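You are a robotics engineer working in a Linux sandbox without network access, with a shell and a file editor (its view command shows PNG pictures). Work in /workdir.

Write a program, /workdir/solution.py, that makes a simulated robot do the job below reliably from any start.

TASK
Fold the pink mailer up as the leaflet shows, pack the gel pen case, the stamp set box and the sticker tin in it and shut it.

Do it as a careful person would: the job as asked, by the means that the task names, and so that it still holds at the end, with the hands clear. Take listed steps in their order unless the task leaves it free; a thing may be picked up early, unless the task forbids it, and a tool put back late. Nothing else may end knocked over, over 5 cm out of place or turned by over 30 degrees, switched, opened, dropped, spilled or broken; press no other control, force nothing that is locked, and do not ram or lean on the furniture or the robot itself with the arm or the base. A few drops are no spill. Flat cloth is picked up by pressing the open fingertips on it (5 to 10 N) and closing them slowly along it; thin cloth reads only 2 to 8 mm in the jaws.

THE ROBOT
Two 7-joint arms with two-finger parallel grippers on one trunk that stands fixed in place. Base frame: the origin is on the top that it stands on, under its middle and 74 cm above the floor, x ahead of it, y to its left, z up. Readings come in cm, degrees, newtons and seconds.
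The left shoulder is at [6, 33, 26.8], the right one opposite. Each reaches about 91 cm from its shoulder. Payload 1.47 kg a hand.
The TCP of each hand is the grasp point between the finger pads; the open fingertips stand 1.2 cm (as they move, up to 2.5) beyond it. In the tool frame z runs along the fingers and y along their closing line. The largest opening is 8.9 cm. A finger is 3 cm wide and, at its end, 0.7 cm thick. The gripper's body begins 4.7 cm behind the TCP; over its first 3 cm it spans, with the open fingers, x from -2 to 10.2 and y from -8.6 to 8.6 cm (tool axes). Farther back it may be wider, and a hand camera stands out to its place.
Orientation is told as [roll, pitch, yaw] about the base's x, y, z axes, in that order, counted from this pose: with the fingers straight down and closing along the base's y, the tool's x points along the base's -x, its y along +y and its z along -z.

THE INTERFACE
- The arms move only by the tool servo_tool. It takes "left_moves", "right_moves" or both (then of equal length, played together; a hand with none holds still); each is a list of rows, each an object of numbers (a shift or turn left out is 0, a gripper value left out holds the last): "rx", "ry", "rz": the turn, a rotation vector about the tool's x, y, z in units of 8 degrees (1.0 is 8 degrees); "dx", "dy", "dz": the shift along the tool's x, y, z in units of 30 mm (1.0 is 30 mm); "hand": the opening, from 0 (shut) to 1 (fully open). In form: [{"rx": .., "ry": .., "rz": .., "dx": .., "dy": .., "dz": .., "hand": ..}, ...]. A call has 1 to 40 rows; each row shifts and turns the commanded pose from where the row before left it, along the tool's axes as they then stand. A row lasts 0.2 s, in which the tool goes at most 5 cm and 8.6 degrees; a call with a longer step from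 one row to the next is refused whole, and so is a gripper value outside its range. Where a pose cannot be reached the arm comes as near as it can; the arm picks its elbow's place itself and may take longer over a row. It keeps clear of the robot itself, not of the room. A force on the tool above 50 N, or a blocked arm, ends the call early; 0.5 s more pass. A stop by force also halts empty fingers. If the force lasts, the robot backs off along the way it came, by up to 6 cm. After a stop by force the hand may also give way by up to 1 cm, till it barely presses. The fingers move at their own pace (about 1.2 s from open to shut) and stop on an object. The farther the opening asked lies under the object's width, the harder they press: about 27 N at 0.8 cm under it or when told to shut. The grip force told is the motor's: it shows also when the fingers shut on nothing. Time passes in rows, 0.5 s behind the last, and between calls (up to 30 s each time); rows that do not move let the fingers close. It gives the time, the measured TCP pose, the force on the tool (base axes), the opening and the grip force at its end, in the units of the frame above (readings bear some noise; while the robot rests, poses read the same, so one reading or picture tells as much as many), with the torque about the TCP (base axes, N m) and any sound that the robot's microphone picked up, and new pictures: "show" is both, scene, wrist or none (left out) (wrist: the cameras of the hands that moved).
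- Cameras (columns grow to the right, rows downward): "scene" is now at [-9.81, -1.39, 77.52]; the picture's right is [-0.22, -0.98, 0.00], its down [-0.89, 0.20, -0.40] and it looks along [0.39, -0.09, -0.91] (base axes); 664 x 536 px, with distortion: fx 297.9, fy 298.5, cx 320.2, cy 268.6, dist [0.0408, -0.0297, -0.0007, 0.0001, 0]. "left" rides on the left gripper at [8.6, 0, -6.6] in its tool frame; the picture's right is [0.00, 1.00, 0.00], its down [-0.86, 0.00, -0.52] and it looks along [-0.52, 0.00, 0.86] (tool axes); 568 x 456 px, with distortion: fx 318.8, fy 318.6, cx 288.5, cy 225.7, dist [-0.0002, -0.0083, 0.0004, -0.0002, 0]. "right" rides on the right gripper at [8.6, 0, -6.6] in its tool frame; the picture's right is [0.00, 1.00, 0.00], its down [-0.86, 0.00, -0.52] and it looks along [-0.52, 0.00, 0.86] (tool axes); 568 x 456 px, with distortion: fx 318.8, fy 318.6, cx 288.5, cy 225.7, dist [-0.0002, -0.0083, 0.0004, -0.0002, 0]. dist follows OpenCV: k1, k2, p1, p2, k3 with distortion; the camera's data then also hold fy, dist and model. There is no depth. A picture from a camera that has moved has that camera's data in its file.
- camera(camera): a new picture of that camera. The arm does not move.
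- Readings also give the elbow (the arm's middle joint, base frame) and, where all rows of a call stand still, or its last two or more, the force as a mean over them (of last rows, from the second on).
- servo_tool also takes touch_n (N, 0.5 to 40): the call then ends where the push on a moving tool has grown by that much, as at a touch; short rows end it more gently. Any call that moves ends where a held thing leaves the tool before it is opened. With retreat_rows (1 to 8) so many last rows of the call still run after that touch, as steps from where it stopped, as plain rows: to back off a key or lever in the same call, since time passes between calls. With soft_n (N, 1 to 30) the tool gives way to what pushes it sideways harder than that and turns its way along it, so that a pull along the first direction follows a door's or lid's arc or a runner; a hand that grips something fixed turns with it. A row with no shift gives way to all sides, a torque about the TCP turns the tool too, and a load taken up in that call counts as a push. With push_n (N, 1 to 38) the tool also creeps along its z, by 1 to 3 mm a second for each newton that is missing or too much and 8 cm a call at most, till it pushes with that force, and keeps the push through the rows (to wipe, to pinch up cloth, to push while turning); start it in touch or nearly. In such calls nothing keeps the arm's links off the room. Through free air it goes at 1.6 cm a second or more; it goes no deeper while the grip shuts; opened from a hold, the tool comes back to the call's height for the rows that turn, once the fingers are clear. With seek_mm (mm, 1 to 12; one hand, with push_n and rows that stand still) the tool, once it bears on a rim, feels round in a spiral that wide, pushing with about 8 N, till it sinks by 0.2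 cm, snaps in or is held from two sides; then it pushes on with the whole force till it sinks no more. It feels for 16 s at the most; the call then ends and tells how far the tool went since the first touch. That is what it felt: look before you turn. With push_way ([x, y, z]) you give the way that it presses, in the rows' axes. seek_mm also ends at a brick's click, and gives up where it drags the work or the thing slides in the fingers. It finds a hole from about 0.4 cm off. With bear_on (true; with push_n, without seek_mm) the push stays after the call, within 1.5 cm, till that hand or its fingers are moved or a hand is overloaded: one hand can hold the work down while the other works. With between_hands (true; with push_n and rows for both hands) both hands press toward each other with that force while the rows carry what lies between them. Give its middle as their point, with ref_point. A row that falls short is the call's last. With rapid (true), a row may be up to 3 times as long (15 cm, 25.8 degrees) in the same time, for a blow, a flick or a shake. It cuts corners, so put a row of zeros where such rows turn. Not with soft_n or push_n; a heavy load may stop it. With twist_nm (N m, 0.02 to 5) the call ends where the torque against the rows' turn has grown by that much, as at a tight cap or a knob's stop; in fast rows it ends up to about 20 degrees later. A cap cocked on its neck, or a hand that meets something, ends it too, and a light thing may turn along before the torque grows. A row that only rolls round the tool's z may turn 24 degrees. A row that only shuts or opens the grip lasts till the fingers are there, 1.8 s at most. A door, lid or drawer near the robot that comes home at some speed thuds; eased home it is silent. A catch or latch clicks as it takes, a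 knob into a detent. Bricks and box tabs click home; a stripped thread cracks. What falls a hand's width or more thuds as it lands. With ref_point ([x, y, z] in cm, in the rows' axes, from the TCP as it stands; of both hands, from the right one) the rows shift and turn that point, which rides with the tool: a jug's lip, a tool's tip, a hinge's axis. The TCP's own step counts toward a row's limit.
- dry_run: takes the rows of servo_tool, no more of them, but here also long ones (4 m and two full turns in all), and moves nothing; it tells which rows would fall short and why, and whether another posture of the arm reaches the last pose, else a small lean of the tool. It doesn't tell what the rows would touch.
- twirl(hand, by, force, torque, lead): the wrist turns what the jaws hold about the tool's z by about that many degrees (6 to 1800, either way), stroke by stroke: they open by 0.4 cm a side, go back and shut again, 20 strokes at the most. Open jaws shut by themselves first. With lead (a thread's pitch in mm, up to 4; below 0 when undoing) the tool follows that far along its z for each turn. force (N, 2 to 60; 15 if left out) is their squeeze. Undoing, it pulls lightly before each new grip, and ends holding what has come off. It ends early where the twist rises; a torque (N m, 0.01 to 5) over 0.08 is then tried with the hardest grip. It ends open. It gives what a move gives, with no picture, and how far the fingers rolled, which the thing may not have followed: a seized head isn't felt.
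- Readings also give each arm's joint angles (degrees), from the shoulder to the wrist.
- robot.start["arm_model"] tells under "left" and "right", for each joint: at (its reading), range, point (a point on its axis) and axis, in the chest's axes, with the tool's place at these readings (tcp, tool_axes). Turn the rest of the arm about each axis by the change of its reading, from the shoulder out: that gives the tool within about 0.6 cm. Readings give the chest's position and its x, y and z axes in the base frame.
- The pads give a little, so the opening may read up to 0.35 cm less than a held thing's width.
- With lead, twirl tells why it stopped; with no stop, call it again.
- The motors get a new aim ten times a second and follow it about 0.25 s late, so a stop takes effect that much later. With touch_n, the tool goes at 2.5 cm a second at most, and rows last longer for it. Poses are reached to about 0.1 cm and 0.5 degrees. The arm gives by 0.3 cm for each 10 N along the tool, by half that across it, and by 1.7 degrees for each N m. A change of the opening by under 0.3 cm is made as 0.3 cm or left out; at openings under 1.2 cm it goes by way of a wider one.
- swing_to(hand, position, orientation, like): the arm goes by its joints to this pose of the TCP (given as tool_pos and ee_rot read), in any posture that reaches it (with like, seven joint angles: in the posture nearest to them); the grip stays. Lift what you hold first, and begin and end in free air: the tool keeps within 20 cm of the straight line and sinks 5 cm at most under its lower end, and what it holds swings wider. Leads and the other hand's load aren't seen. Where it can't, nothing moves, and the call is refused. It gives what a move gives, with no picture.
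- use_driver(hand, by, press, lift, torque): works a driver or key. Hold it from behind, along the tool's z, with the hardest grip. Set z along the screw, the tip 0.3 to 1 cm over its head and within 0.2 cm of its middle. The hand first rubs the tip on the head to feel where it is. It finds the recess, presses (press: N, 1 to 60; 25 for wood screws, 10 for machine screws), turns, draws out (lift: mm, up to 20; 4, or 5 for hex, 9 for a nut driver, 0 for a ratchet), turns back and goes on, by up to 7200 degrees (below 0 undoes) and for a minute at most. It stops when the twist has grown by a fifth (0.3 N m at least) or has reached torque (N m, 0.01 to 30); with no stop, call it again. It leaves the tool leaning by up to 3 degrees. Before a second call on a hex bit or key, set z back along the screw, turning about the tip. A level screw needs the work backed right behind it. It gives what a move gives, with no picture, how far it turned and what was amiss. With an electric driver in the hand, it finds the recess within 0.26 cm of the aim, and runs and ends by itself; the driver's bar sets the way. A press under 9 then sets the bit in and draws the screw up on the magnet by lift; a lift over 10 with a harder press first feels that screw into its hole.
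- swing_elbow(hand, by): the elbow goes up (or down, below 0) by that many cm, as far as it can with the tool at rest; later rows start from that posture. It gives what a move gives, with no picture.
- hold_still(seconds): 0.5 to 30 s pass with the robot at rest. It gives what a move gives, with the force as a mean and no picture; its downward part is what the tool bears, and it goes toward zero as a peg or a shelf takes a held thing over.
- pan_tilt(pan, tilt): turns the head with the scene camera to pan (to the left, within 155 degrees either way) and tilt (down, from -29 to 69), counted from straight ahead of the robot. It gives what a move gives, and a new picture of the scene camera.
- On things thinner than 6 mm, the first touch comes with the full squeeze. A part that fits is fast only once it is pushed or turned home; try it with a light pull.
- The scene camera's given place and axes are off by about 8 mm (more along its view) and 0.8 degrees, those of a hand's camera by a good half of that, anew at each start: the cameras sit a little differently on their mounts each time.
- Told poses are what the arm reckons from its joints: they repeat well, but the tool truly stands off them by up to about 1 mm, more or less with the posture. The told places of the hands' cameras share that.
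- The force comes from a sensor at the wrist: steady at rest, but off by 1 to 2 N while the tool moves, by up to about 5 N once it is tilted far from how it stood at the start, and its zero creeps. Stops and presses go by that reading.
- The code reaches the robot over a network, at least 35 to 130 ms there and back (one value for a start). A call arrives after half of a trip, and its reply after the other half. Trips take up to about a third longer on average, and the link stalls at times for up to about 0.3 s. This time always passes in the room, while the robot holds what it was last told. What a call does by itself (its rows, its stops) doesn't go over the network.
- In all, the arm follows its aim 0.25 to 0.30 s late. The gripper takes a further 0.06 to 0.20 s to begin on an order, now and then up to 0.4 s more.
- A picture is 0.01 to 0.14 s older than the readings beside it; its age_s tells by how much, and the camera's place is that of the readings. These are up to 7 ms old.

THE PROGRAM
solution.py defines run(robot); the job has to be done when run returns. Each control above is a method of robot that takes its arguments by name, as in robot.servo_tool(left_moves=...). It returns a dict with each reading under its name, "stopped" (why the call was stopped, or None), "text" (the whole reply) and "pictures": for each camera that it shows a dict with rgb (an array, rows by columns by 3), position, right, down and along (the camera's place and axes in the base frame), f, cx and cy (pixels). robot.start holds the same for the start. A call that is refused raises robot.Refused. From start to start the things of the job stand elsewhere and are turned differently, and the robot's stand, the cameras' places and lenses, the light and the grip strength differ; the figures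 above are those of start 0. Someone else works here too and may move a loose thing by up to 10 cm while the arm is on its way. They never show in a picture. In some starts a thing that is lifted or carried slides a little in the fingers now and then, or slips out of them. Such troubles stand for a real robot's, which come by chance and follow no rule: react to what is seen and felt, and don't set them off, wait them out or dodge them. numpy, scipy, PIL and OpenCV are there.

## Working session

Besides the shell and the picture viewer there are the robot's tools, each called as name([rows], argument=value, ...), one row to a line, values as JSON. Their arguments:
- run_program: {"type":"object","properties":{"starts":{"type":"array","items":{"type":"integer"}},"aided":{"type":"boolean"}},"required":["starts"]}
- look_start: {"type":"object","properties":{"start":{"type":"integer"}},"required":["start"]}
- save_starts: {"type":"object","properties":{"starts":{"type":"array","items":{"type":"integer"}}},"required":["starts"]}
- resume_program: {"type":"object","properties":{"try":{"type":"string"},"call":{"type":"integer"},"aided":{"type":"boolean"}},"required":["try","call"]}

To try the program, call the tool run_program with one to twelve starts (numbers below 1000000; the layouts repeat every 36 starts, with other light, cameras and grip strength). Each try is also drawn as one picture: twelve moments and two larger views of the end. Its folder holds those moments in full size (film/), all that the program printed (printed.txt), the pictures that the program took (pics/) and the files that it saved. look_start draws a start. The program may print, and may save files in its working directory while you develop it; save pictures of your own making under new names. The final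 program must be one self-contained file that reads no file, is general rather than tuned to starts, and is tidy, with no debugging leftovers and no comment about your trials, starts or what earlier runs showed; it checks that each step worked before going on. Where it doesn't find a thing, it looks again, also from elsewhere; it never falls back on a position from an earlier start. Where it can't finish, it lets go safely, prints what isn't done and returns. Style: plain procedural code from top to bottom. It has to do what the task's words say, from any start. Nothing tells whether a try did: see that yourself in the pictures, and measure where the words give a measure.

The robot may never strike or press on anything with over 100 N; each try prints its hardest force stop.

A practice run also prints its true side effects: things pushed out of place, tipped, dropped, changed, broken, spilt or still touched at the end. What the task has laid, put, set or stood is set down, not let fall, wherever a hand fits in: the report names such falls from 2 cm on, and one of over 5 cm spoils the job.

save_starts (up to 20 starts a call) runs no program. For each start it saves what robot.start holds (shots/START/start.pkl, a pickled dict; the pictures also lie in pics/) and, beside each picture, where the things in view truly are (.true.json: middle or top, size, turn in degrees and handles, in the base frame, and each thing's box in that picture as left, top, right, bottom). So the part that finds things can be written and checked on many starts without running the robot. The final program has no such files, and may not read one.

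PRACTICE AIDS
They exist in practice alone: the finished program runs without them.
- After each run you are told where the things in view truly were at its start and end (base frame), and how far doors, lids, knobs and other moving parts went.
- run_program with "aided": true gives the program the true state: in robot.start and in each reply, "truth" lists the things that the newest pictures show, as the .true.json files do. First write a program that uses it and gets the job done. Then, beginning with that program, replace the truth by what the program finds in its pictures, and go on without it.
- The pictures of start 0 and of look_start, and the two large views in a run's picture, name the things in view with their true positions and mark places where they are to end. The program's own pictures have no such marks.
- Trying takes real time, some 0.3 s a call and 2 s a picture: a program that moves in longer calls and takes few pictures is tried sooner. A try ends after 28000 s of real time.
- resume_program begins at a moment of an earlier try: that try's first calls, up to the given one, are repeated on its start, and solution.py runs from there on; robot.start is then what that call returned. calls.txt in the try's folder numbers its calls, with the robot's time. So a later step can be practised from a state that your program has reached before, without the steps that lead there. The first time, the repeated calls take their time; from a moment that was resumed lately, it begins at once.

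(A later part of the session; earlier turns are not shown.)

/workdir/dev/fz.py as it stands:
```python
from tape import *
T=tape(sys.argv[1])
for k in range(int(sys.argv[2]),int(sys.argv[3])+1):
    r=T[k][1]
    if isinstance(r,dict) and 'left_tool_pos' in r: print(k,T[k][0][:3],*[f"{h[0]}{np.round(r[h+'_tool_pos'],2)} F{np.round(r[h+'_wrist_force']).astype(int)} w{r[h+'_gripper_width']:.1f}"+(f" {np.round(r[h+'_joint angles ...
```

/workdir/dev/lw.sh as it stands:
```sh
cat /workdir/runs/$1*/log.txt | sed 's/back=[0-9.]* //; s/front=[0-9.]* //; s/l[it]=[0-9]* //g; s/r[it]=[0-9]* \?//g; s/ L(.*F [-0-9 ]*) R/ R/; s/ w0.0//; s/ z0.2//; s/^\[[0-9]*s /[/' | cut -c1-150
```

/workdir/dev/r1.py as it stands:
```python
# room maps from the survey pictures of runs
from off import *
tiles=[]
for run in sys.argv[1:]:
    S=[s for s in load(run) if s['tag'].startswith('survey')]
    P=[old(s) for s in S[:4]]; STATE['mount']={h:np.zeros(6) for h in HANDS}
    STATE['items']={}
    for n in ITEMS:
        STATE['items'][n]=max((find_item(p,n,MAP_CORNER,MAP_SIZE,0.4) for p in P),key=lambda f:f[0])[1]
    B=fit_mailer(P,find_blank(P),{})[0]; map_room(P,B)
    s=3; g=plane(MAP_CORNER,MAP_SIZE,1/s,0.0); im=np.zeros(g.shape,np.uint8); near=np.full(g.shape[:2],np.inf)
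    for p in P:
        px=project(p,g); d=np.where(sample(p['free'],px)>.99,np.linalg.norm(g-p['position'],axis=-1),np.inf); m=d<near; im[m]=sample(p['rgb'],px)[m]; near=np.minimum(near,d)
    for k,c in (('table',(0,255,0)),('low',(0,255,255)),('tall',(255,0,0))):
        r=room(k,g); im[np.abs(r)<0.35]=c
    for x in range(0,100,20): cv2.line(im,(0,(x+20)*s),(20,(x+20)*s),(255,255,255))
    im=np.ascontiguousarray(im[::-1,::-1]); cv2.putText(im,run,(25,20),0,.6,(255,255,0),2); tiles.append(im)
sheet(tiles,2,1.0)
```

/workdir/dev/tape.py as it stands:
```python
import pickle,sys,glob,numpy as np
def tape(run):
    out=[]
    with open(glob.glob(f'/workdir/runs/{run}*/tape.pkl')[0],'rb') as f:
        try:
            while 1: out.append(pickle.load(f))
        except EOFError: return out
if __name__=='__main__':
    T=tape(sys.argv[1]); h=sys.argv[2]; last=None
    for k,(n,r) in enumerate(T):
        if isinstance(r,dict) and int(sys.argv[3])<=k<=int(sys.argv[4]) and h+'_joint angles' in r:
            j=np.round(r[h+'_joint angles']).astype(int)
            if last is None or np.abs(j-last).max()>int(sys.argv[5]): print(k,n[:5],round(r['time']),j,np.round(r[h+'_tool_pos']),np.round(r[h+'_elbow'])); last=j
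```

```bash
cd /workdir/dev; grep -B2 -A45 "== tuck_flap" ../runs/080_start14/log.txt | cut -c1-170 | sed 's/ri=[0-9]*//; s/rt=[0-9]*//; s/li=[0-9]*//; s/lt=[0-9]*//; s/back=[0-9.]*//; s/front=[0-9.]*//; s/lw=[0-9]*//; s/w[09].[0-9] //g; s/  */ /g' | awk 'NR<5 || NR>13' | head -40
```

```text
[478s c243] stopped: stopped in row 3 (right hand): the held thing left the tool; the commanded pose is now the measured one
[481s c246] look l ok 0.97 moved(0.4 0.1 -1) lid=-19 | true (-0.3 0.1 z0.2 y0 t0) lid=-18
[489s c254] == tuck_flap left
[492s c256] L(-12.8 18.6 15.23 F 0 -0 0) R(0.2 -10.3 6.53 F -7 -8 30) (-0.3 0.1 z0.2 y0 t0) 
[504s c276] L(2.2 5.6 7.75 F -0 0 2) R(0.3 -10.3 6.54 F -5 -6 29) (-0.2 0.2 z0.2 y0 t0) 
[513s c279] L(10.5 1.6 7.62 F -0 0 1) R(0.3 -10.2 6.53 F -5 -5 28) (-0.1 0.3 z0.2 y0 t0) lid=88 
[514s c281] L(11.0 1.5 7.64 F -1 -0 1) R(0.3 -10.2 6.53 F -5 -5 28) (-0.1 0.3 z0.2 y0 t0) lid=88 
[515s c283] L(11.1 1.6 5.16 F -0 -0 6) R(0.4 -10.2 6.53 F -5 -5 28) (-0.1 0.3 z0.2 y0 t0) lid=87 tuck=30
[517s c285] L(11.1 1.7 2.19 F 3 0 1) R(0.4 -10.2 6.53 F -5 -5 28) (-0.1 0.3 z0.2 y0 t0) lid=86 tuck=49
[518s c287] L(10.6 1.7 2.98 F 5 -0 -1) R(0.3 -10.2 6.52 F -5 -5 28) (-0.1 0.3 z0.2 y0 t0) lid=83 tuck=58
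[519s c289] L(9.6 1.7 4.39 F 3 1 -0) R(0.3 -10.2 6.52 F -4 -5 28) (-0.1 0.3 z0.2 y0 t0) lid=74 tuck=73
[520s c291] L(8.6 1.7 6.22 F 3 0 -0) R(0.3 -10.2 6.52 F -5 -5 28) (-0.1 0.3 z0.2 y0 t0) lid=63 tuck=87
[522s c293] L(7.4 1.6 7.80 F 3 1 -0) R(0.3 -10.2 6.52 F -5 -5 28) (-0.1 0.3 z0.2 y0 t0) lid=53 tuck=98
[523s c295] L(6.0 1.6 8.20 F 3 1 0) R(0.3 -10.2 6.52 F -5 -5 28) (-0.1 0.3 z0.2 y0 t0) lid=47 tuck=111
[527s c298] L(8.0 1.5 7.98 F 1 -0 0) R(0.3 -10.2 6.52 F -5 -5 28) (-0.1 0.3 z0.2 y0 t0) lid=51 tuck=88
[528s c300] L(11.5 1.5 8.36 F 0 -0 -0) R(0.3 -10.2 6.52 F -5 -5 28) (-0.1 0.3 z0.2 y0 t0) lid=52 tuck=62
[529s c302] L(12.0 1.6 14.34 F 0 -0 -0) R(0.3 -10.2 6.51 F -5 -5 27) (-0.1 0.3 z0.2 y0 t0) lid=52 tuck=62
[531s c304] L(7.8 1.6 14.82 F 0 -1 -0) R(0.4 -10.2 6.51 F -4 -4 27) (-0.1 0.3 z0.2 y0 t0) lid=52 tuck=62
[532s c306] L(7.8 1.6 12.33 F 0 -0 0) R(0.3 -10.2 6.51 F -5 -4 28) (-0.1 0.3 z0.2 y0 t0) lid=53 tuck=64
[533s c308] L(7.2 1.6 11.35 F 2 1 1) R(0.4 -10.2 6.51 F -4 -4 27) (-0.1 0.3 z0.2 y0 t0) lid=54 tuck=82
[534s c310] L(6.1 1.6 11.02 F 3 1 1) R(0.4 -10.2 6.51 F -4 -4 27) (-0.1 0.3 z0.2 y0 t0) lid=52 tuck=99
[536s c312] L(4.9 1.6 11.18 F 4 0 2) R(0.4 -10.2 6.51 F -4 -4 27) (-0.1 0.3 z0.2 y0 t0) lid=49 tuck=115
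[537s c314] L(5.1 1.6 10.10 F 5 -1 2) R(0.3 -10.2 6.49 F -4 -4 26) (-0.1 0.3 z0.2 y0 t0) lid=57 tuck=115
[538s c316] L(5.4 1.6 8.86 F 3 1 1) R(0.3 -10.2 6.49 F -4 -4 26) (-0.1 0.3 z0.2 y0 t0) lid=64 tuck=115
[539s c318] L(5.9 1.6 7.92 F 2 0 1) R(0.3 -10.2 6.49 F -4 -3 26) (-0.1 0.3 z0.2 y0 t0) lid=69 tuck=110
[540s c320] L(8.5 1.5 8.37 F 0 -0 0) R(0.3 -10.1 6.48 F -5 -4 27) (-0.1 0.3 z0.2 y0 t0) lid=69 tuck=102
[541s c322] L(8.5 1.6 14.34 F -0 -0 0) R(0.3 -10.2 6.48 F -4 -4 27) (-0.1 0.3 z0.2 y0 t0) lid=69 tuck=102
[541s c322] == press_lid left
[556s c328] look l ok 0.89 moved(0.1 0.1 0) | true (-0.2 0.3 z0.2 y-0 t0) 
[556s c328] sticks out 4291 0
[556s c328] sticks out 721 0
[559s c330] stopped: stopped in row 3 (right hand): the held thing left the tool; the commanded pose is now the measured one
```

```bash
cd /workdir/dev; cat lay.py | head -40; cat q0.py | head -50; cut -c1-200 ../runs/077_start16/log.txt | head -60
```

```text
import json, numpy as np
def things(i):
    T={}
    for k in ['scene','left','right']:
        for t in json.load(open(f'/workdir/shots/{i}/pics/000_{k}.true.json'))['things']: T[t['name']]=t
    return T
if __name__=='__main__':
    names=set()
    for i in range(36):
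        T=things(i); names|=set(T); m=T['pink mailer']
        f=lambda n:('%3.0f %3.0f %3.0f'%(*T[n]['centre'][:2],T[n]['yaw'])) if n in T else '     ?     '
        print('%2d M %3.0f %3.0f %3.0f'%(i,*m['centre'][:2],(m['yaw'])%180-90),'| B',f('order board'),'| P',f('gel pen case'),'| S',f('stamp set box'),'| T',f('sticker tin'),'|',[T[n]['size'] for n in ('gel pen case','stamp set box','sticker tin') if n in T] if i%9==0 else '')
    print([n for n in names if 'pink mailer' not in n])
from off import *
import pickle, lay
def setup(i):
    st=pickle.load(open(f'../shots/{i}/start.pkl','rb')); STATE['reply']=st; load_arms(st); STATE['mount']['scene']=np.zeros(6)
    p=prepared(dict(st['pictures']['scene'],hand='scene',balls=np.vstack([robot_balls(h)*[1,1,1,1.25] for h in HANDS]+[[[-7,0,z,6] for z in range(0,60,4)]])))
    T=lay.things(i); m=T['pink mailer']; B=flat_pose(*m['centre'][:2],m['yaw']%180-90)
    STATE['items']={n:flat_pose(*T[n]['centre'][:2],T[n]['yaw'],BOARD) for n in ITEMS}
    map_room([p],B)
    # truth for the board, caddy
    cells=plane(MAP_CORNER,MAP_SIZE,1.0,0.0); S=STATE['items']['stamp set box']; q=apply(inverse(S),cells); mask=(abs(q[...,0])<8.3)&(abs(q[...,1])<13.3)
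    STATE['room']['low']=ndimage.distance_transform_edt(~mask)-ndimage.distance_transform_edt(mask)
    mask=np.zeros_like(mask); mask[0,0]=1
    for n in ('caddy','burnisher'):
        if n in T: q=apply(inverse(flat_pose(*T[n]['centre'][:2],T[n]['yaw'])),cells); mask|=(abs(q[...,0])<T[n]['size'][0]/2+.5)&(abs(q[...,1])<T[n]['size'][1]/2+.5)
    STATE['room']['tall']=ndimage.distance_transform_edt(~mask)-ndimage.distance_transform_edt(mask)
    return B
f=lambda B:f'({B[0,3]:3.0f} {B[1,3]:3.0f} {yaw_of(B):3.0f})'
if __name__=='__main__':
  for i in map(int,sys.argv[1:]):
    B=setup(i); t=time.time(); lead='right' if B[1,3]<0 else 'left'
    out=f'{i:2d} {f(B)} lift '+' '.join(f'{h[0]}{lifting_unease(h,B[None]).min():.0f}/{lifting_unease(h,B[None]).argmin()}' for h in (lead,OTHER[lead]))
    for lying,fn in ((FLAT,lambda F:tipping_unease(lead,F).min(0)),(WALLED,lambda F:walls_unease(lead,F)),(FORMED,lambda F:closing_unease(lead,F))):
        STATE['box']=B; path=plan_slide(lead,lying); B=path[-1] if path else B
        out+=f" | {f(B) if path else '     stay    '} p{STATE['planned'][0]:4.1f} u{fn(B[None])[0]:3.0f} c{crowding(B[None],lying)[0]:3.0f}"
    print(out,f'{time.time()-t:.0f}s',flush=True)
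[11s c5] survey [0.55, 0.54, 0.48]
[18s c9] survey [0.56, 0.54, 0.48]
[18s c9] == drag
[18s c9] lead right 8 [array([ 28., -56.,  -8.])] None
[34s c13] look r ok 0.98 moved(0.6 0.5 -0) | true (-0.3 0.0 z0.2 y0 t0)
[37s c15] look r ok 0.95 moved(-0.1 -0.2 0) | true (-0.1 0.2 z0.2 y-0 t0)
[42s c16] short: left 2.9 [ 53.5  51.7  39.2  54.4 -29.   53.   -4. ] ['left hand out of reach, approached as far as the arm can: row 13 (row 13: the arm would meet the other arm; short by 1.0 cm and 
[42s c17] swing refused left it found no way there; nothing moved
[45s c19] look l ok 0.96 moved(-0.4 -0.0 1) | true (0.3 0.2 z0.2 y-1 t0)
[45s c19] calibrated 3 0.96 {'left': array([-0. , -0.2, -0.5, -0.2, -0.2,  0.4]), 'right': array([-0.3,  0.2, -0. ,  0.3, -0.1, -0.6])}
[45s c19] == raise_front right
[52s c22] look r ok 0.95 moved(0.1 0.1 0) | true (0.0 -0.1 z0.2 y-0 t0)
[60s c29] short: left 2.6 [ 62.6  72.2  21.8  55.7 -11.9  20.4  70.7] ["left joints allow a turn about the tool's z of: [260.0, -130.0]"]
[62s c31] short: left 2.5 [ 61.   63.6  24.   58.2 -14.   28.3  73.9] ["left joints allow a turn about the tool's z of: [270.0, -120.0]"]
[64s c33] == drag
[64s c33] lead right 6 [array([ 28., -55.,  -8.])] None
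[74s c37] look r ok 0.97 moved(0.1 -0.4 -0) | true (0.1 0.1 z0.2 y-0 t0)
[78s c39] look r ok 0.95 moved(-0.0 0.0 0) | true (0.1 0.1 z0.2 y-0 t0)
[81s c40] short: left 6.7 [ 53.5  51.   36.   55.1 -24.6  52.    4.5] ['left hand out of reach, approached as far as the arm can: row 11 (row 11: the arm would meet the other arm; short by 0.6 cm and 
[81s c41] swing refused left it found no way there; nothing moved
[83s c43] look l ok 0.95 moved(0.0 0.0 -0) | true (0.0 0.1 z0.2 y-0 t0)
[83s c43] calibrated 3 0.96 {'left': array([ 0. , -0.2, -0.5, -0.2, -0.2,  0.4]), 'right': array([-0.2,  0.1, -0. ,  0.3, -0.1, -0.6])}
[83s c43] == raise_front right
[91s c46] look r ok 0.96 moved(0.0 0.1 0) | true (0.0 0.0 z0.2 y-1 t0)
[98s c54] look r ok 0.95 moved(0.1 -0.1 0) | true (-0.0 0.0 z0.2 y0 t0)
[123s c68] == drag
[123s c68] lead right 8 [array([ 29., -56.,  -7.])] None
[134s c72] look r ok 0.78 moved(-2.9 -1.4 -14) | true (-0.3 0.4 z0.2 y1 t0) front=24
[139s c74] look r ok 0.67 moved(-0.3 0.3 1) | true (-0.0 0.1 z0.2 y1 t0) front=24
[143s c76] look l ok 0.66 moved(0.0 0.0 0) | true (-0.0 0.1 z0.2 y0 t0)
[147s c78] look l ok 0.68 moved(-0.0 -0.0 -0) | true (0.0 0.1 z0.2 y0 t0) front=24
[147s c78] calibrated 4 0.7 {'left': array([ 0. , -0.3, -0.4, -0.2, -0.3,  0.5]), 'right': array([-0.1, -0.1,  0.4,  0.1, -0.4, -0.7])}
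[147s c78] == raise_front right
[155s c81] look r ok 0.65 moved(-0.4 -0.3 -1) | true (0.3 0.4 z0.2 y1 t0) front=24
[164s c88] short: left 2.7 [71.6 69.1  7.5 68.3 -5.2 -6.1 85.5] ["left joints allow a turn about the tool's z of: [310.0, -80.0]"]
[166s c90] short: left 2.9 [71.4 58.1  7.6 74.3 -3.6  0.7 85.1] ["left joints allow a turn about the tool's z of: [300.0, -90.0]"]
[168s c92] == drag
[168s c92] lead right 31 [array([ 25., -56., -21.]), array([ 20., -53., -21.])] (np.float64(0.4), np.float64(8.6))
[172s c94] look r ok 0.72 moved(0.5 0.4 1) | true (-0.0 -0.1 z0.2 y0 t0) front=23
[178s c98] stopped: stopped in row 3 (right hand): the held thing left the tool; the commanded pose is now the measured one
[180s c100] stopped: stopped in row 3 (left hand): the force on the tool passed its limit at 68 N (the readings are from after the stop) (hand on the other arm); the commanded pose is now the measured
[180s c101] look r BAD 0.38 moved(0.0 0.0 0) | true (5.3 -0.8 z0.2 y1 t0) front=23
[184s c102] untwist right [ 31. -47. -87. 105. -24.  94. -27.] [-78.   8.  -2.  78.  14. 115. -55.]
[186s c104] swing refused right it found no way there; nothing moved
[187s c106] look r ok 0.87 moved(5.2 -0.7 2) | true (0.1 -0.2 z0.2 y-0 t0) front=23
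[187s c106] lead right 26 [array([ 25., -56., -20.]), array([ 20., -53., -20.])] (np.float64(0.5), np.float64(7.0))
[192s c108] look r ok 0.73 moved(0.1 -0.1 -0) | true (-0.1 -0.1 z0.2 y-0 t0) front=23
[199s c112] stopped: stopped in row 6 (right hand): the held thing left the tool; the commanded pose is now the measured one
[201s c114] stopped: stopped in row 4 (left hand): the force on the tool passed its limit at 68 N (the readings are from after the stop) (hand on the other arm); the commanded pose is now the measured
[201s c115] look r BAD 0.50 moved(0.0 0.0 -0) | true (4.2 -1.1 z0.2 y1 t0) front=23
[204s c116] untwist right [ 29. -41. -88. 107. -20.  91. -30.] [-77.   8.  -2.  79.  14. 115. -56.]
[207s c118] swing refused right it found no way there; nothing moved
[208s c120] look r ok 0.78 moved(4.2 -1.0 1) | true (0.0 -0.1 z0.2 y-0 t0) front=23
[208s c120] lead right 18 [array([ 24., -55., -19.]), array([ 21., -54., -19.])] (np.float64(0.2), np.float64(6.8))
[212s c122] look r ok 0.69 moved(0.1 -0.0 0) | true (-0.1 -0.1 z0.2 y-0 t0) front=23
[218s c126] stopped: stopped in row 3 (right hand): the held thing left the tool; the commanded pose is now the measured one
[221s c128] stopped: stopped in row 6 (left hand): the force on the tool passed its limit at 67 N (the readings are from after the stop) (hand on the other arm); the commanded pose is now the measured
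[221s c129] look r ok 0.69 moved(3.1 -0.4 1) | true (-0.3 -0.0 z0.2 y-1 t0) front=23
[221s c129] lead right 15 [array([ 24., -55., -18.]), array([ 21., -54., -18.])] (np.float64(0.2), np.float64(5.1))
[223s c131] look r ok 0.70 moved(-0.2 -0.0 -1) | true (-0.1 -0.0 z0.2 y-0 t0) front=23
```

```bash
cd /workdir/dev; python3 r1.py 077_start7 077_start16 2>&1 | tail -3
```

```text
(no output)
```

View /workdir/v/a.png

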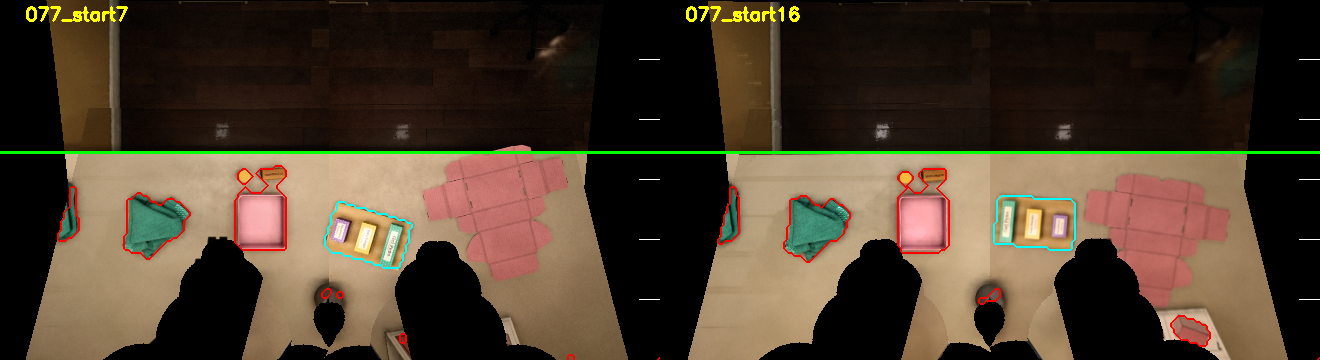

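```bash
cd /workdir/dev; python3 lay.py | cut -c1-40; python3 q0.py 7 16 17 19 28 29 30 3 11 6
```

```text
 0 M  29 -28  35 | B  24  10  33 | P  19
 1 M  34 -19  -6 | B  30  20  74 | P  21
 2 M  30 -11  35 | B  30  26  91 | P  22
 3 M  68 -44  16 | B  48 -18 169 | P  47
 4 M  26 -30   4 | B  24  12  37 | P  18
 5 M  30 -32  23 | B  22  11  64 | P  14
 6 M  20   9  40 | B  16  56  11 | P  14
 7 M  37 -55  14 | B  22 -13 163 | P  19
 8 M  29 -22 -17 | B  28  18 154 | P  25
 9 M  40 -24   7 | B      ?      | P  18
10 M  25 -18 -34 | B  28  28 177 | P  27
11 M  18 -16 -45 | B  46  11 155 | P  42
12 M  26 -23 -34 | B  28  22 -175 | P  2
13 M  20 -22  -2 | B  19  15  97 | P  11
14 M  38  20  21 | B  17  60   9 | P  16
15 M  24 -19 -14 | B  30  32   3 | P  29
16 M  28 -55  -8 | B  26 -15  -4 | P  26
17 M  34 -48 -35 | B  26   0 -154 | P  3
18 M  31 -28  -1 | B      ?      | P  14
19 M  44 -57  -3 | B      ?      | P  35
20 M  30 -26  22 | B  23  21  -2 | P  24
21 M  26 -21 -28 | B  14  18  91 | P   6
22 M  24 -16  31 | B  24  22 -168 | P  2
23 M  23 -31  32 | B  24  14 -155 | P  2
24 M  28 -29  31 | B  30  11 -112 | P  3
25 M  31 -20   4 | B  22  11 123 | P  15
26 M  28 -27  39 | B  26  24 167 | P  24
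27 M  33 -27  -8 | B      ?      | P  26
28 M  36 -36  37 | B      ?      | P  32
29 M  28 -53 -14 | B  32 -10 -77 | P  41
30 M  35 -51 -31 | B      ?      | P  18
31 M  34 -25 -30 | B  29  18  12 | P  27
32 M  40 -24  -1 | B      ?      | P  22
33 M  25 -24 -36 | B  28  19 163 | P  25
34 M  30 -20 -25 | B  30  24  -9 | P  32
35 M  25 -30  15 | B  27  16 -26 | P  30
['mailer leaflet', 'sticker tin', 'caddy
 7 ( 37 -55  14) lift r3/13 l1193/6 | ( 48 -42   8) p 1.2 u  0 c  0 | ( 45 -28  -4) p 1.1 u  0 c  0 |      stay     p 0.0 u  0 c  1 10s
16 ( 28 -55  -8) lift r1/4 l1388/6 | ( 46 -43   4) p 1.6 u  0 c  0 | ( 43 -30  -8) p 1.3 u  1 c  1 | ( 36 -48   4) p 1.5 u  1 c  0 10s
17 ( 34 -48 -35) lift r0/0 l1556/1 | ( 46 -31   1) p 1.6 u  0 c  0 | ( 41 -31 -11) p 0.7 u  2 c  1 | ( 41 -34   1) p 0.3 u  0 c  0 10s
19 ( 44 -57  -3) lift r16/12 l2003/6 | ( 48 -51   3) p 0.6 u  1 c  0 | ( 53 -25  -3) p 1.9 u  6 c  0 | ( 53  -7   3) p 1.4 u  8 c  2 10s
28 ( 36 -36  37) lift r0/1 l43/6 | ( 47 -30   1) p 1.5 u  0 c  0 | ( 44 -32   1) p 0.4 u  2 c  0 | ( 42 -32   1) p 0.1 u  0 c  0 10s
29 ( 28 -53 -14) lift r1/4 l1352/6 | ( 46 -41  -8) p 1.6 u  0 c  0 | ( 35 -43  16) p 1.1 u 76 c  3 | ( 35 -38   4) p 0.4 u  0 c  0 10s
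30 ( 35 -51 -31) lift r1/3 l1819/0 | ( 43 -36  17) p 1.5 u  1 c  0 | ( 41 -24  -1) p 1.0 u  0 c  0 |      stay     p 0.0 u  1 c  0 10s
 3 ( 68 -44  16) lift r513/12 l2058/6 | ( 65 -45   4) p32.0 u 11 c  1 | ( 63 -18  -8) p 4.0 u160 c 31 | ( 39 -48  10) p 4.3 u  7 c  0 11s
11 ( 18 -16 -45) lift r211/0 l58/8 | ( 28  -4  15) p 6.2 u  9 c  1 | ( 30  27  -9) p 2.5 u  0 c  0 |      stay     p 0.0 u  1 c  0 10s
 6 ( 20   9  40) lift l19/0 r27/15 | ( 34   8   4) p 1.2 u  0 c  0 | ( 32  26 -14) p 1.4 u  0 c  0 | ( 34  24  -2) p 0.3 u  2 c  0 11s
```

```bash
cd /workdir/dev; python3 fz.py 077_start16 46 68 left | cut -c1-150; python3 fz.py 077_start7 127 147 left | cut -c1-150; python3 fz.py 077_start18 22 39 left | cut -c1-150
```

```text
47 ser l[ 26.   -45.7    2.86] F[0 0 0] w0.0 [ 56  70  28  69 -11   1  65] r[ 37.43 -56.28  14.48] F[0 0 0] w8.9
48 ser l[ 26.04 -45.73   2.31] F[0 0 2] w0.0 [ 57  71  28  68 -11   1  64] r[ 37.43 -56.28  14.48] F[0 0 0] w8.9
49 ser l[ 26.04 -45.76   2.27] F[-1  1  8] w0.0 [ 56  72  28  68 -11   0  64] r[ 37.43 -56.28  14.49] F[0 0 0] w8.9
50 ser l[ 26.07 -45.81   2.21] F[-2  5 14] w0.0 [ 56  72  28  68 -11   0  64] r[ 37.43 -56.28  14.49] F[0 0 0] w8.9
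51 ser l[ 26.11 -45.86   2.17] F[-2  7 18] w0.0 [ 56  72  28  68 -11   0  64] r[ 37.43 -56.28  14.5 ] F[0 0 0] w8.9
52 ser l[ 26.16 -45.97   2.15] F[-2  7 19] w0.0 [ 56  73  29  68 -11   0  64] r[ 37.43 -56.28  14.5 ] F[0 0 0] w8.9
53 ser l[ 26.17 -45.99   2.14] F[-3  9 22] w0.0 [ 56  73  29  68 -11   0  63] r[ 37.43 -56.28  14.5 ] F[0 0 0] w8.9
55 ser l[ 26.18 -46.     2.14] F[-3  9 22] w0.0 [ 56  73  29  67 -11   0  63] r[ 37.47 -52.26   1.67] F[0 0 0] w8.9
56 ser l[ 26.18 -46.01   2.14] F[-3  8 22] w0.0 [ 56  73  29  67 -11   0  63] r[ 37.5  -52.26   1.6 ] F[0 0 0] w8.9
57 ser l[ 26.19 -46.01   2.14] F[-3  8 22] w0.0 [ 56  73  29  67 -11   0  63] r[ 37.5  -52.25   1.47] F[0 0 0] w8.9
58 ser l[ 26.19 -46.02   2.14] F[-3  7 22] w0.0 [ 56  73  29  67 -11   0  63] r[ 37.52 -52.26   1.43] F[-1  1  2] w8.9
59 ser l[ 26.19 -46.02   2.14] F[-3  7 22] w0.0 [ 56  73  29  67 -11   0  63] r[ 37.63 -52.27   1.36] F[0 0 4] w8.9
60 ser l[ 26.19 -46.03   2.15] F[-3  7 21] w0.0 [ 56  73  29  67 -11   0  63] r[ 37.11 -52.24   1.36] F[6 0 7] w8.9
61 ser l[ 26.19 -46.03   2.15] F[-3  7 21] w0.0 [ 56  73  29  67 -11   0  63] r[ 37.09 -52.24   1.35] F[12 -1  7] w8.9
62 ser l[ 26.03 -46.1    2.15] F[-4  6 21] w0.0 [ 56  73  29  67 -11  -1  63] r[ 35.24 -52.06   5.72] F[11 -2  5] w8.9
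63 ser l[ 25.86 -46.36   2.19] F[-4 -3 20] w0.0 [ 56  74  29  66 -11   0  63] r[ 30.99 -60.3    5.48] F[ 4 -2  0] w8.9
64 ser l[ 25.88 -46.34   2.19] F[-4 -2 20] w0.0 [ 57  73  29  66 -11   0  63] r[ 34.62 -61.13   5.3 ] F[-5  4  7] w1.8
65 ser l[ 25.87 -46.34   2.19] F[-4 -1 19] w0.0 [ 57  73  29  66 -11   0  63] r[ 34.63 -61.13   5.3 ] F[-5  3  7] w1.8
66 ser l[ 25.9  -45.69   9.96] F[-1  0  0] w0.0 [56 61 28 74 -8  5 66] r[ 34.86 -61.23   5.42] F[-2  1  7] w1.8
67 ser l[ 25.98 -45.74  10.07] F[0 0 0] w0.0 [56 61 28 74 -8  5 66] r[ 34.8  -61.16   5.56] F[0 0 0] w8.9
68 ser l[ 25.98 -45.74  10.08] F[0 0 0] w0.0 [56 61 28 74 -8  5 66] r[ 35.1  -61.16  14.13] F[0 0 0] w8.9
128 ser l[ 30.85 -47.76   2.85] F[0 0 0] w0.0 [ 89  82 -34  45  -3  19 141] r[ 45.96 -52.99  14.49] F[0 0 0] w8.9
129 ser l[ 30.77 -47.8    2.35] F[ 1 -1  2] w0.0 [ 89  82 -34  44  -3  19 142] r[ 45.96 -52.99  14.49] F[0 0 0] w8.9
130 ser l[ 30.76 -47.91   2.36] F[0 4 9] w0.0 [ 89  83 -34  44  -3  19 142] r[ 45.96 -52.99  14.5 ] F[0 0 0] w8.9
131 ser l[ 30.74 -48.07   2.35] F[ 0  6 15] w0.0 [ 89  84 -34  42  -3  19 142] r[ 45.96 -52.99  14.51] F[0 0 0] w8.9
132 ser l[ 30.72 -48.15   2.32] F[ 0  8 19] w0.0 [ 89  84 -34  42  -3  19 143] r[ 45.96 -52.99  14.51] F[0 0 0] w8.9
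133 ser l[ 30.72 -48.18   2.32] F[ 0  8 21] w0.0 [ 89  84 -34  42  -3  19 143] r[ 45.96 -52.99  14.51] F[0 0 0] w8.9
134 ser l[ 30.74 -48.24   2.32] F[ 0  9 22] w0.0 [ 88  84 -34  41  -3  19 143] r[ 45.96 -52.99  14.51] F[0 0 0] w8.9
136 ser l[ 30.75 -48.27   2.32] F[-1  8 22] w0.0 [ 88  84 -35  41  -3  19 143] r[ 44.43 -49.72   1.8 ] F[0 0 0] w8.9
137 ser l[ 30.74 -48.28   2.32] F[ 0  7 22] w0.0 [ 88  84 -35  41  -3  19 143] r[ 44.51 -49.76   1.58] F[0 0 0] w8.9
138 ser l[ 30.74 -48.28   2.32] F[ 0  7 22] w0.0 [ 88  84 -35  41  -3  19 143] r[ 44.49 -49.77   1.51] F[0 0 0] w8.9
139 ser l[ 30.74 -48.29   2.32] F[ 1  6 22] w0.0 [ 88  84 -35  41  -3  19 143] r[ 44.57 -49.75   1.46] F[0 1 3] w8.9
140 ser l[ 30.73 -48.28   2.34] F[ 1  5 22] w0.0 [ 88  84 -35  41  -3  19 143] r[ 43.98 -49.89   1.41] F[3 1 5] w8.9
141 ser l[ 30.73 -48.28   2.34] F[ 0  6 22] w0.0 [ 88  84 -35  41  -3  19 143] r[ 43.84 -49.92   1.38] F[7 2 5] w8.9
142 ser l[ 30.35 -48.46   2.34] F[-2  4 21] w0.0 [ 88  84 -34  41  -3  19 143] r[ 41.49 -50.41   5.21] F[0 0 0] w8.9
143 ser l[ 30.08 -48.62   2.33] F[-3 -2 19] w0.0 [ 88  85 -34  40  -3  19 143] r[ 41.5  -59.76   5.6 ] F[ 7 -2  1] w8.9
144 ser l[ 30.17 -48.62   2.32] F[-2 -4 18] w0.0 [ 88  85 -35  40  -3  19 143] r[ 44.98 -58.76   5.13] F[-6  6  5] w2.2
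145 ser l[ 30.17 -48.62   2.32] F[-2 -3 18] w0.0 [ 88  85 -35  40  -3  19 143] r[ 44.98 -58.76   5.14] F[-5  4  3] w2.2
146 ser l[ 30.85 -47.95  10.2 ] F[0 0 0] w0.0 [ 91  72 -32  50  -3  22 137] r[ 45.36 -58.92   5.21] F[-1  0  3] w1.4
147 ser l[ 30.84 -47.97  10.23] F[0 0 0] w0.0 [ 91  72 -32  50  -3  22 137] r[ 45.34 -58.92   5.11] F[0 0 0] w8.9
23 ser l[ 27.16 -23.05   3.02] F[-2  0  0] w0.0 [ 87  35 -22 125 -23 -14 126] r[ 40.2  -31.67  14.41] F[0 0 0] w8.8
24 ser l[ 27.21 -23.14   2.56] F[-3  1  4] w0.0 [ 87  36 -22 125 -22 -15 126] r[ 40.2  -31.67  14.42] F[0 0 0] w8.8
25 ser l[ 27.25 -23.17   2.46] F[-5  4 11] w0.0 [ 88  36 -22 125 -22 -16 126] r[ 40.2  -31.67  14.42] F[0 0 0] w8.8
26 ser l[ 27.28 -23.24   2.39] F[-6  6 18] w0.0 [ 88  37 -22 125 -22 -16 126] r[ 40.19 -31.67  14.42] F[0 0 0] w8.8
27 ser l[ 27.29 -23.26   2.39] F[-6  8 22] w0.0 [ 88  37 -22 125 -22 -16 126] r[ 40.19 -31.67  14.43] F[0 0 0] w8.8
28 ser l[ 27.3  -23.32   2.4 ] F[-7 10 25] w0.0 [ 88  37 -22 125 -21 -16 126] r[ 40.19 -31.67  14.43] F[0 0 0] w8.8
30 ser l[ 27.31 -23.34   2.41] F[-7  9 25] w0.0 [ 88  37 -22 125 -21 -16 126] r[ 39.84 -27.74   1.73] F[0 0 0] w8.8
31 ser l[ 27.31 -23.34   2.41] F[-7 10 25] w0.0 [ 88  37 -22 125 -21 -16 126] r[ 39.85 -27.73   1.62] F[0 0 0] w8.8
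32 ser l[ 27.31 -23.35   2.41] F[-7  9 24] w0.0 [ 88  37 -22 125 -21 -16 126] r[ 39.82 -27.74   1.5 ] F[0 0 0] w8.8
33 ser l[ 27.32 -23.36   2.41] F[-6  9 24] w0.0 [ 88  37 -22 125 -21 -16 126] r[ 39.86 -27.73   1.45] F[0 0 2] w8.9
34 ser l[ 27.32 -23.36   2.41] F[-6  8 24] w0.0 [ 88  37 -22 125 -21 -17 126] r[ 39.93 -27.73   1.4 ] F[0 2 4] w8.9
35 ser l[ 27.32 -23.37   2.41] F[-6  8 24] w0.0 [ 88  37 -23 125 -21 -17 126] r[ 39.39 -27.73   1.37] F[ 5 -1  5] w8.9
36 ser l[ 27.32 -23.37   2.41] F[-6  8 24] w0.0 [ 88  37 -22 125 -21 -17 126] r[ 39.37 -27.73   1.36] F[12  0  4] w8.9
37 ser l[ 27.21 -23.42   2.43] F[-7  7 24] w0.0 [ 88  37 -22 125 -21 -17 126] r[ 37.5  -27.81   5.7 ] F[10 -3  4] w8.9
38 ser l[ 27.2  -23.49   2.41] F[-7  6 23] w0.0 [ 88  37 -22 125 -21 -17 126] r[ 34.22 -32.99   5.42] F[3 1 0] w8.9
39 ser l[ 27.23 -23.52   2.41] F[-7  5 23] w0.0 [ 88  37 -22 125 -21 -17 126] r[ 38.14 -33.39   5.19] F[-3  0  3] w0.3
```

```bash
cd /workdir; ls; wc -l src/*.py; ls runs | tail -20
```

```text
dev
old
pics
runs
shots
solution.py
src
start0
v
  236 src/a_core.py
  182 src/b_arm.py
   49 src/c_blank.py
  253 src/d_sight.py
  138 src/e_ways.py
  196 src/f_plan.py
  687 src/g_steps.py
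 1741 total
072_start4
072_start9
073_start13
074_start15
075_start0
075_start10
075_start13
075_start15
075_start4
075_start9
076_start9
077_start13
077_start14
077_start16
077_start18
077_start4
077_start7
078_start14
079_start14
080_start14
```

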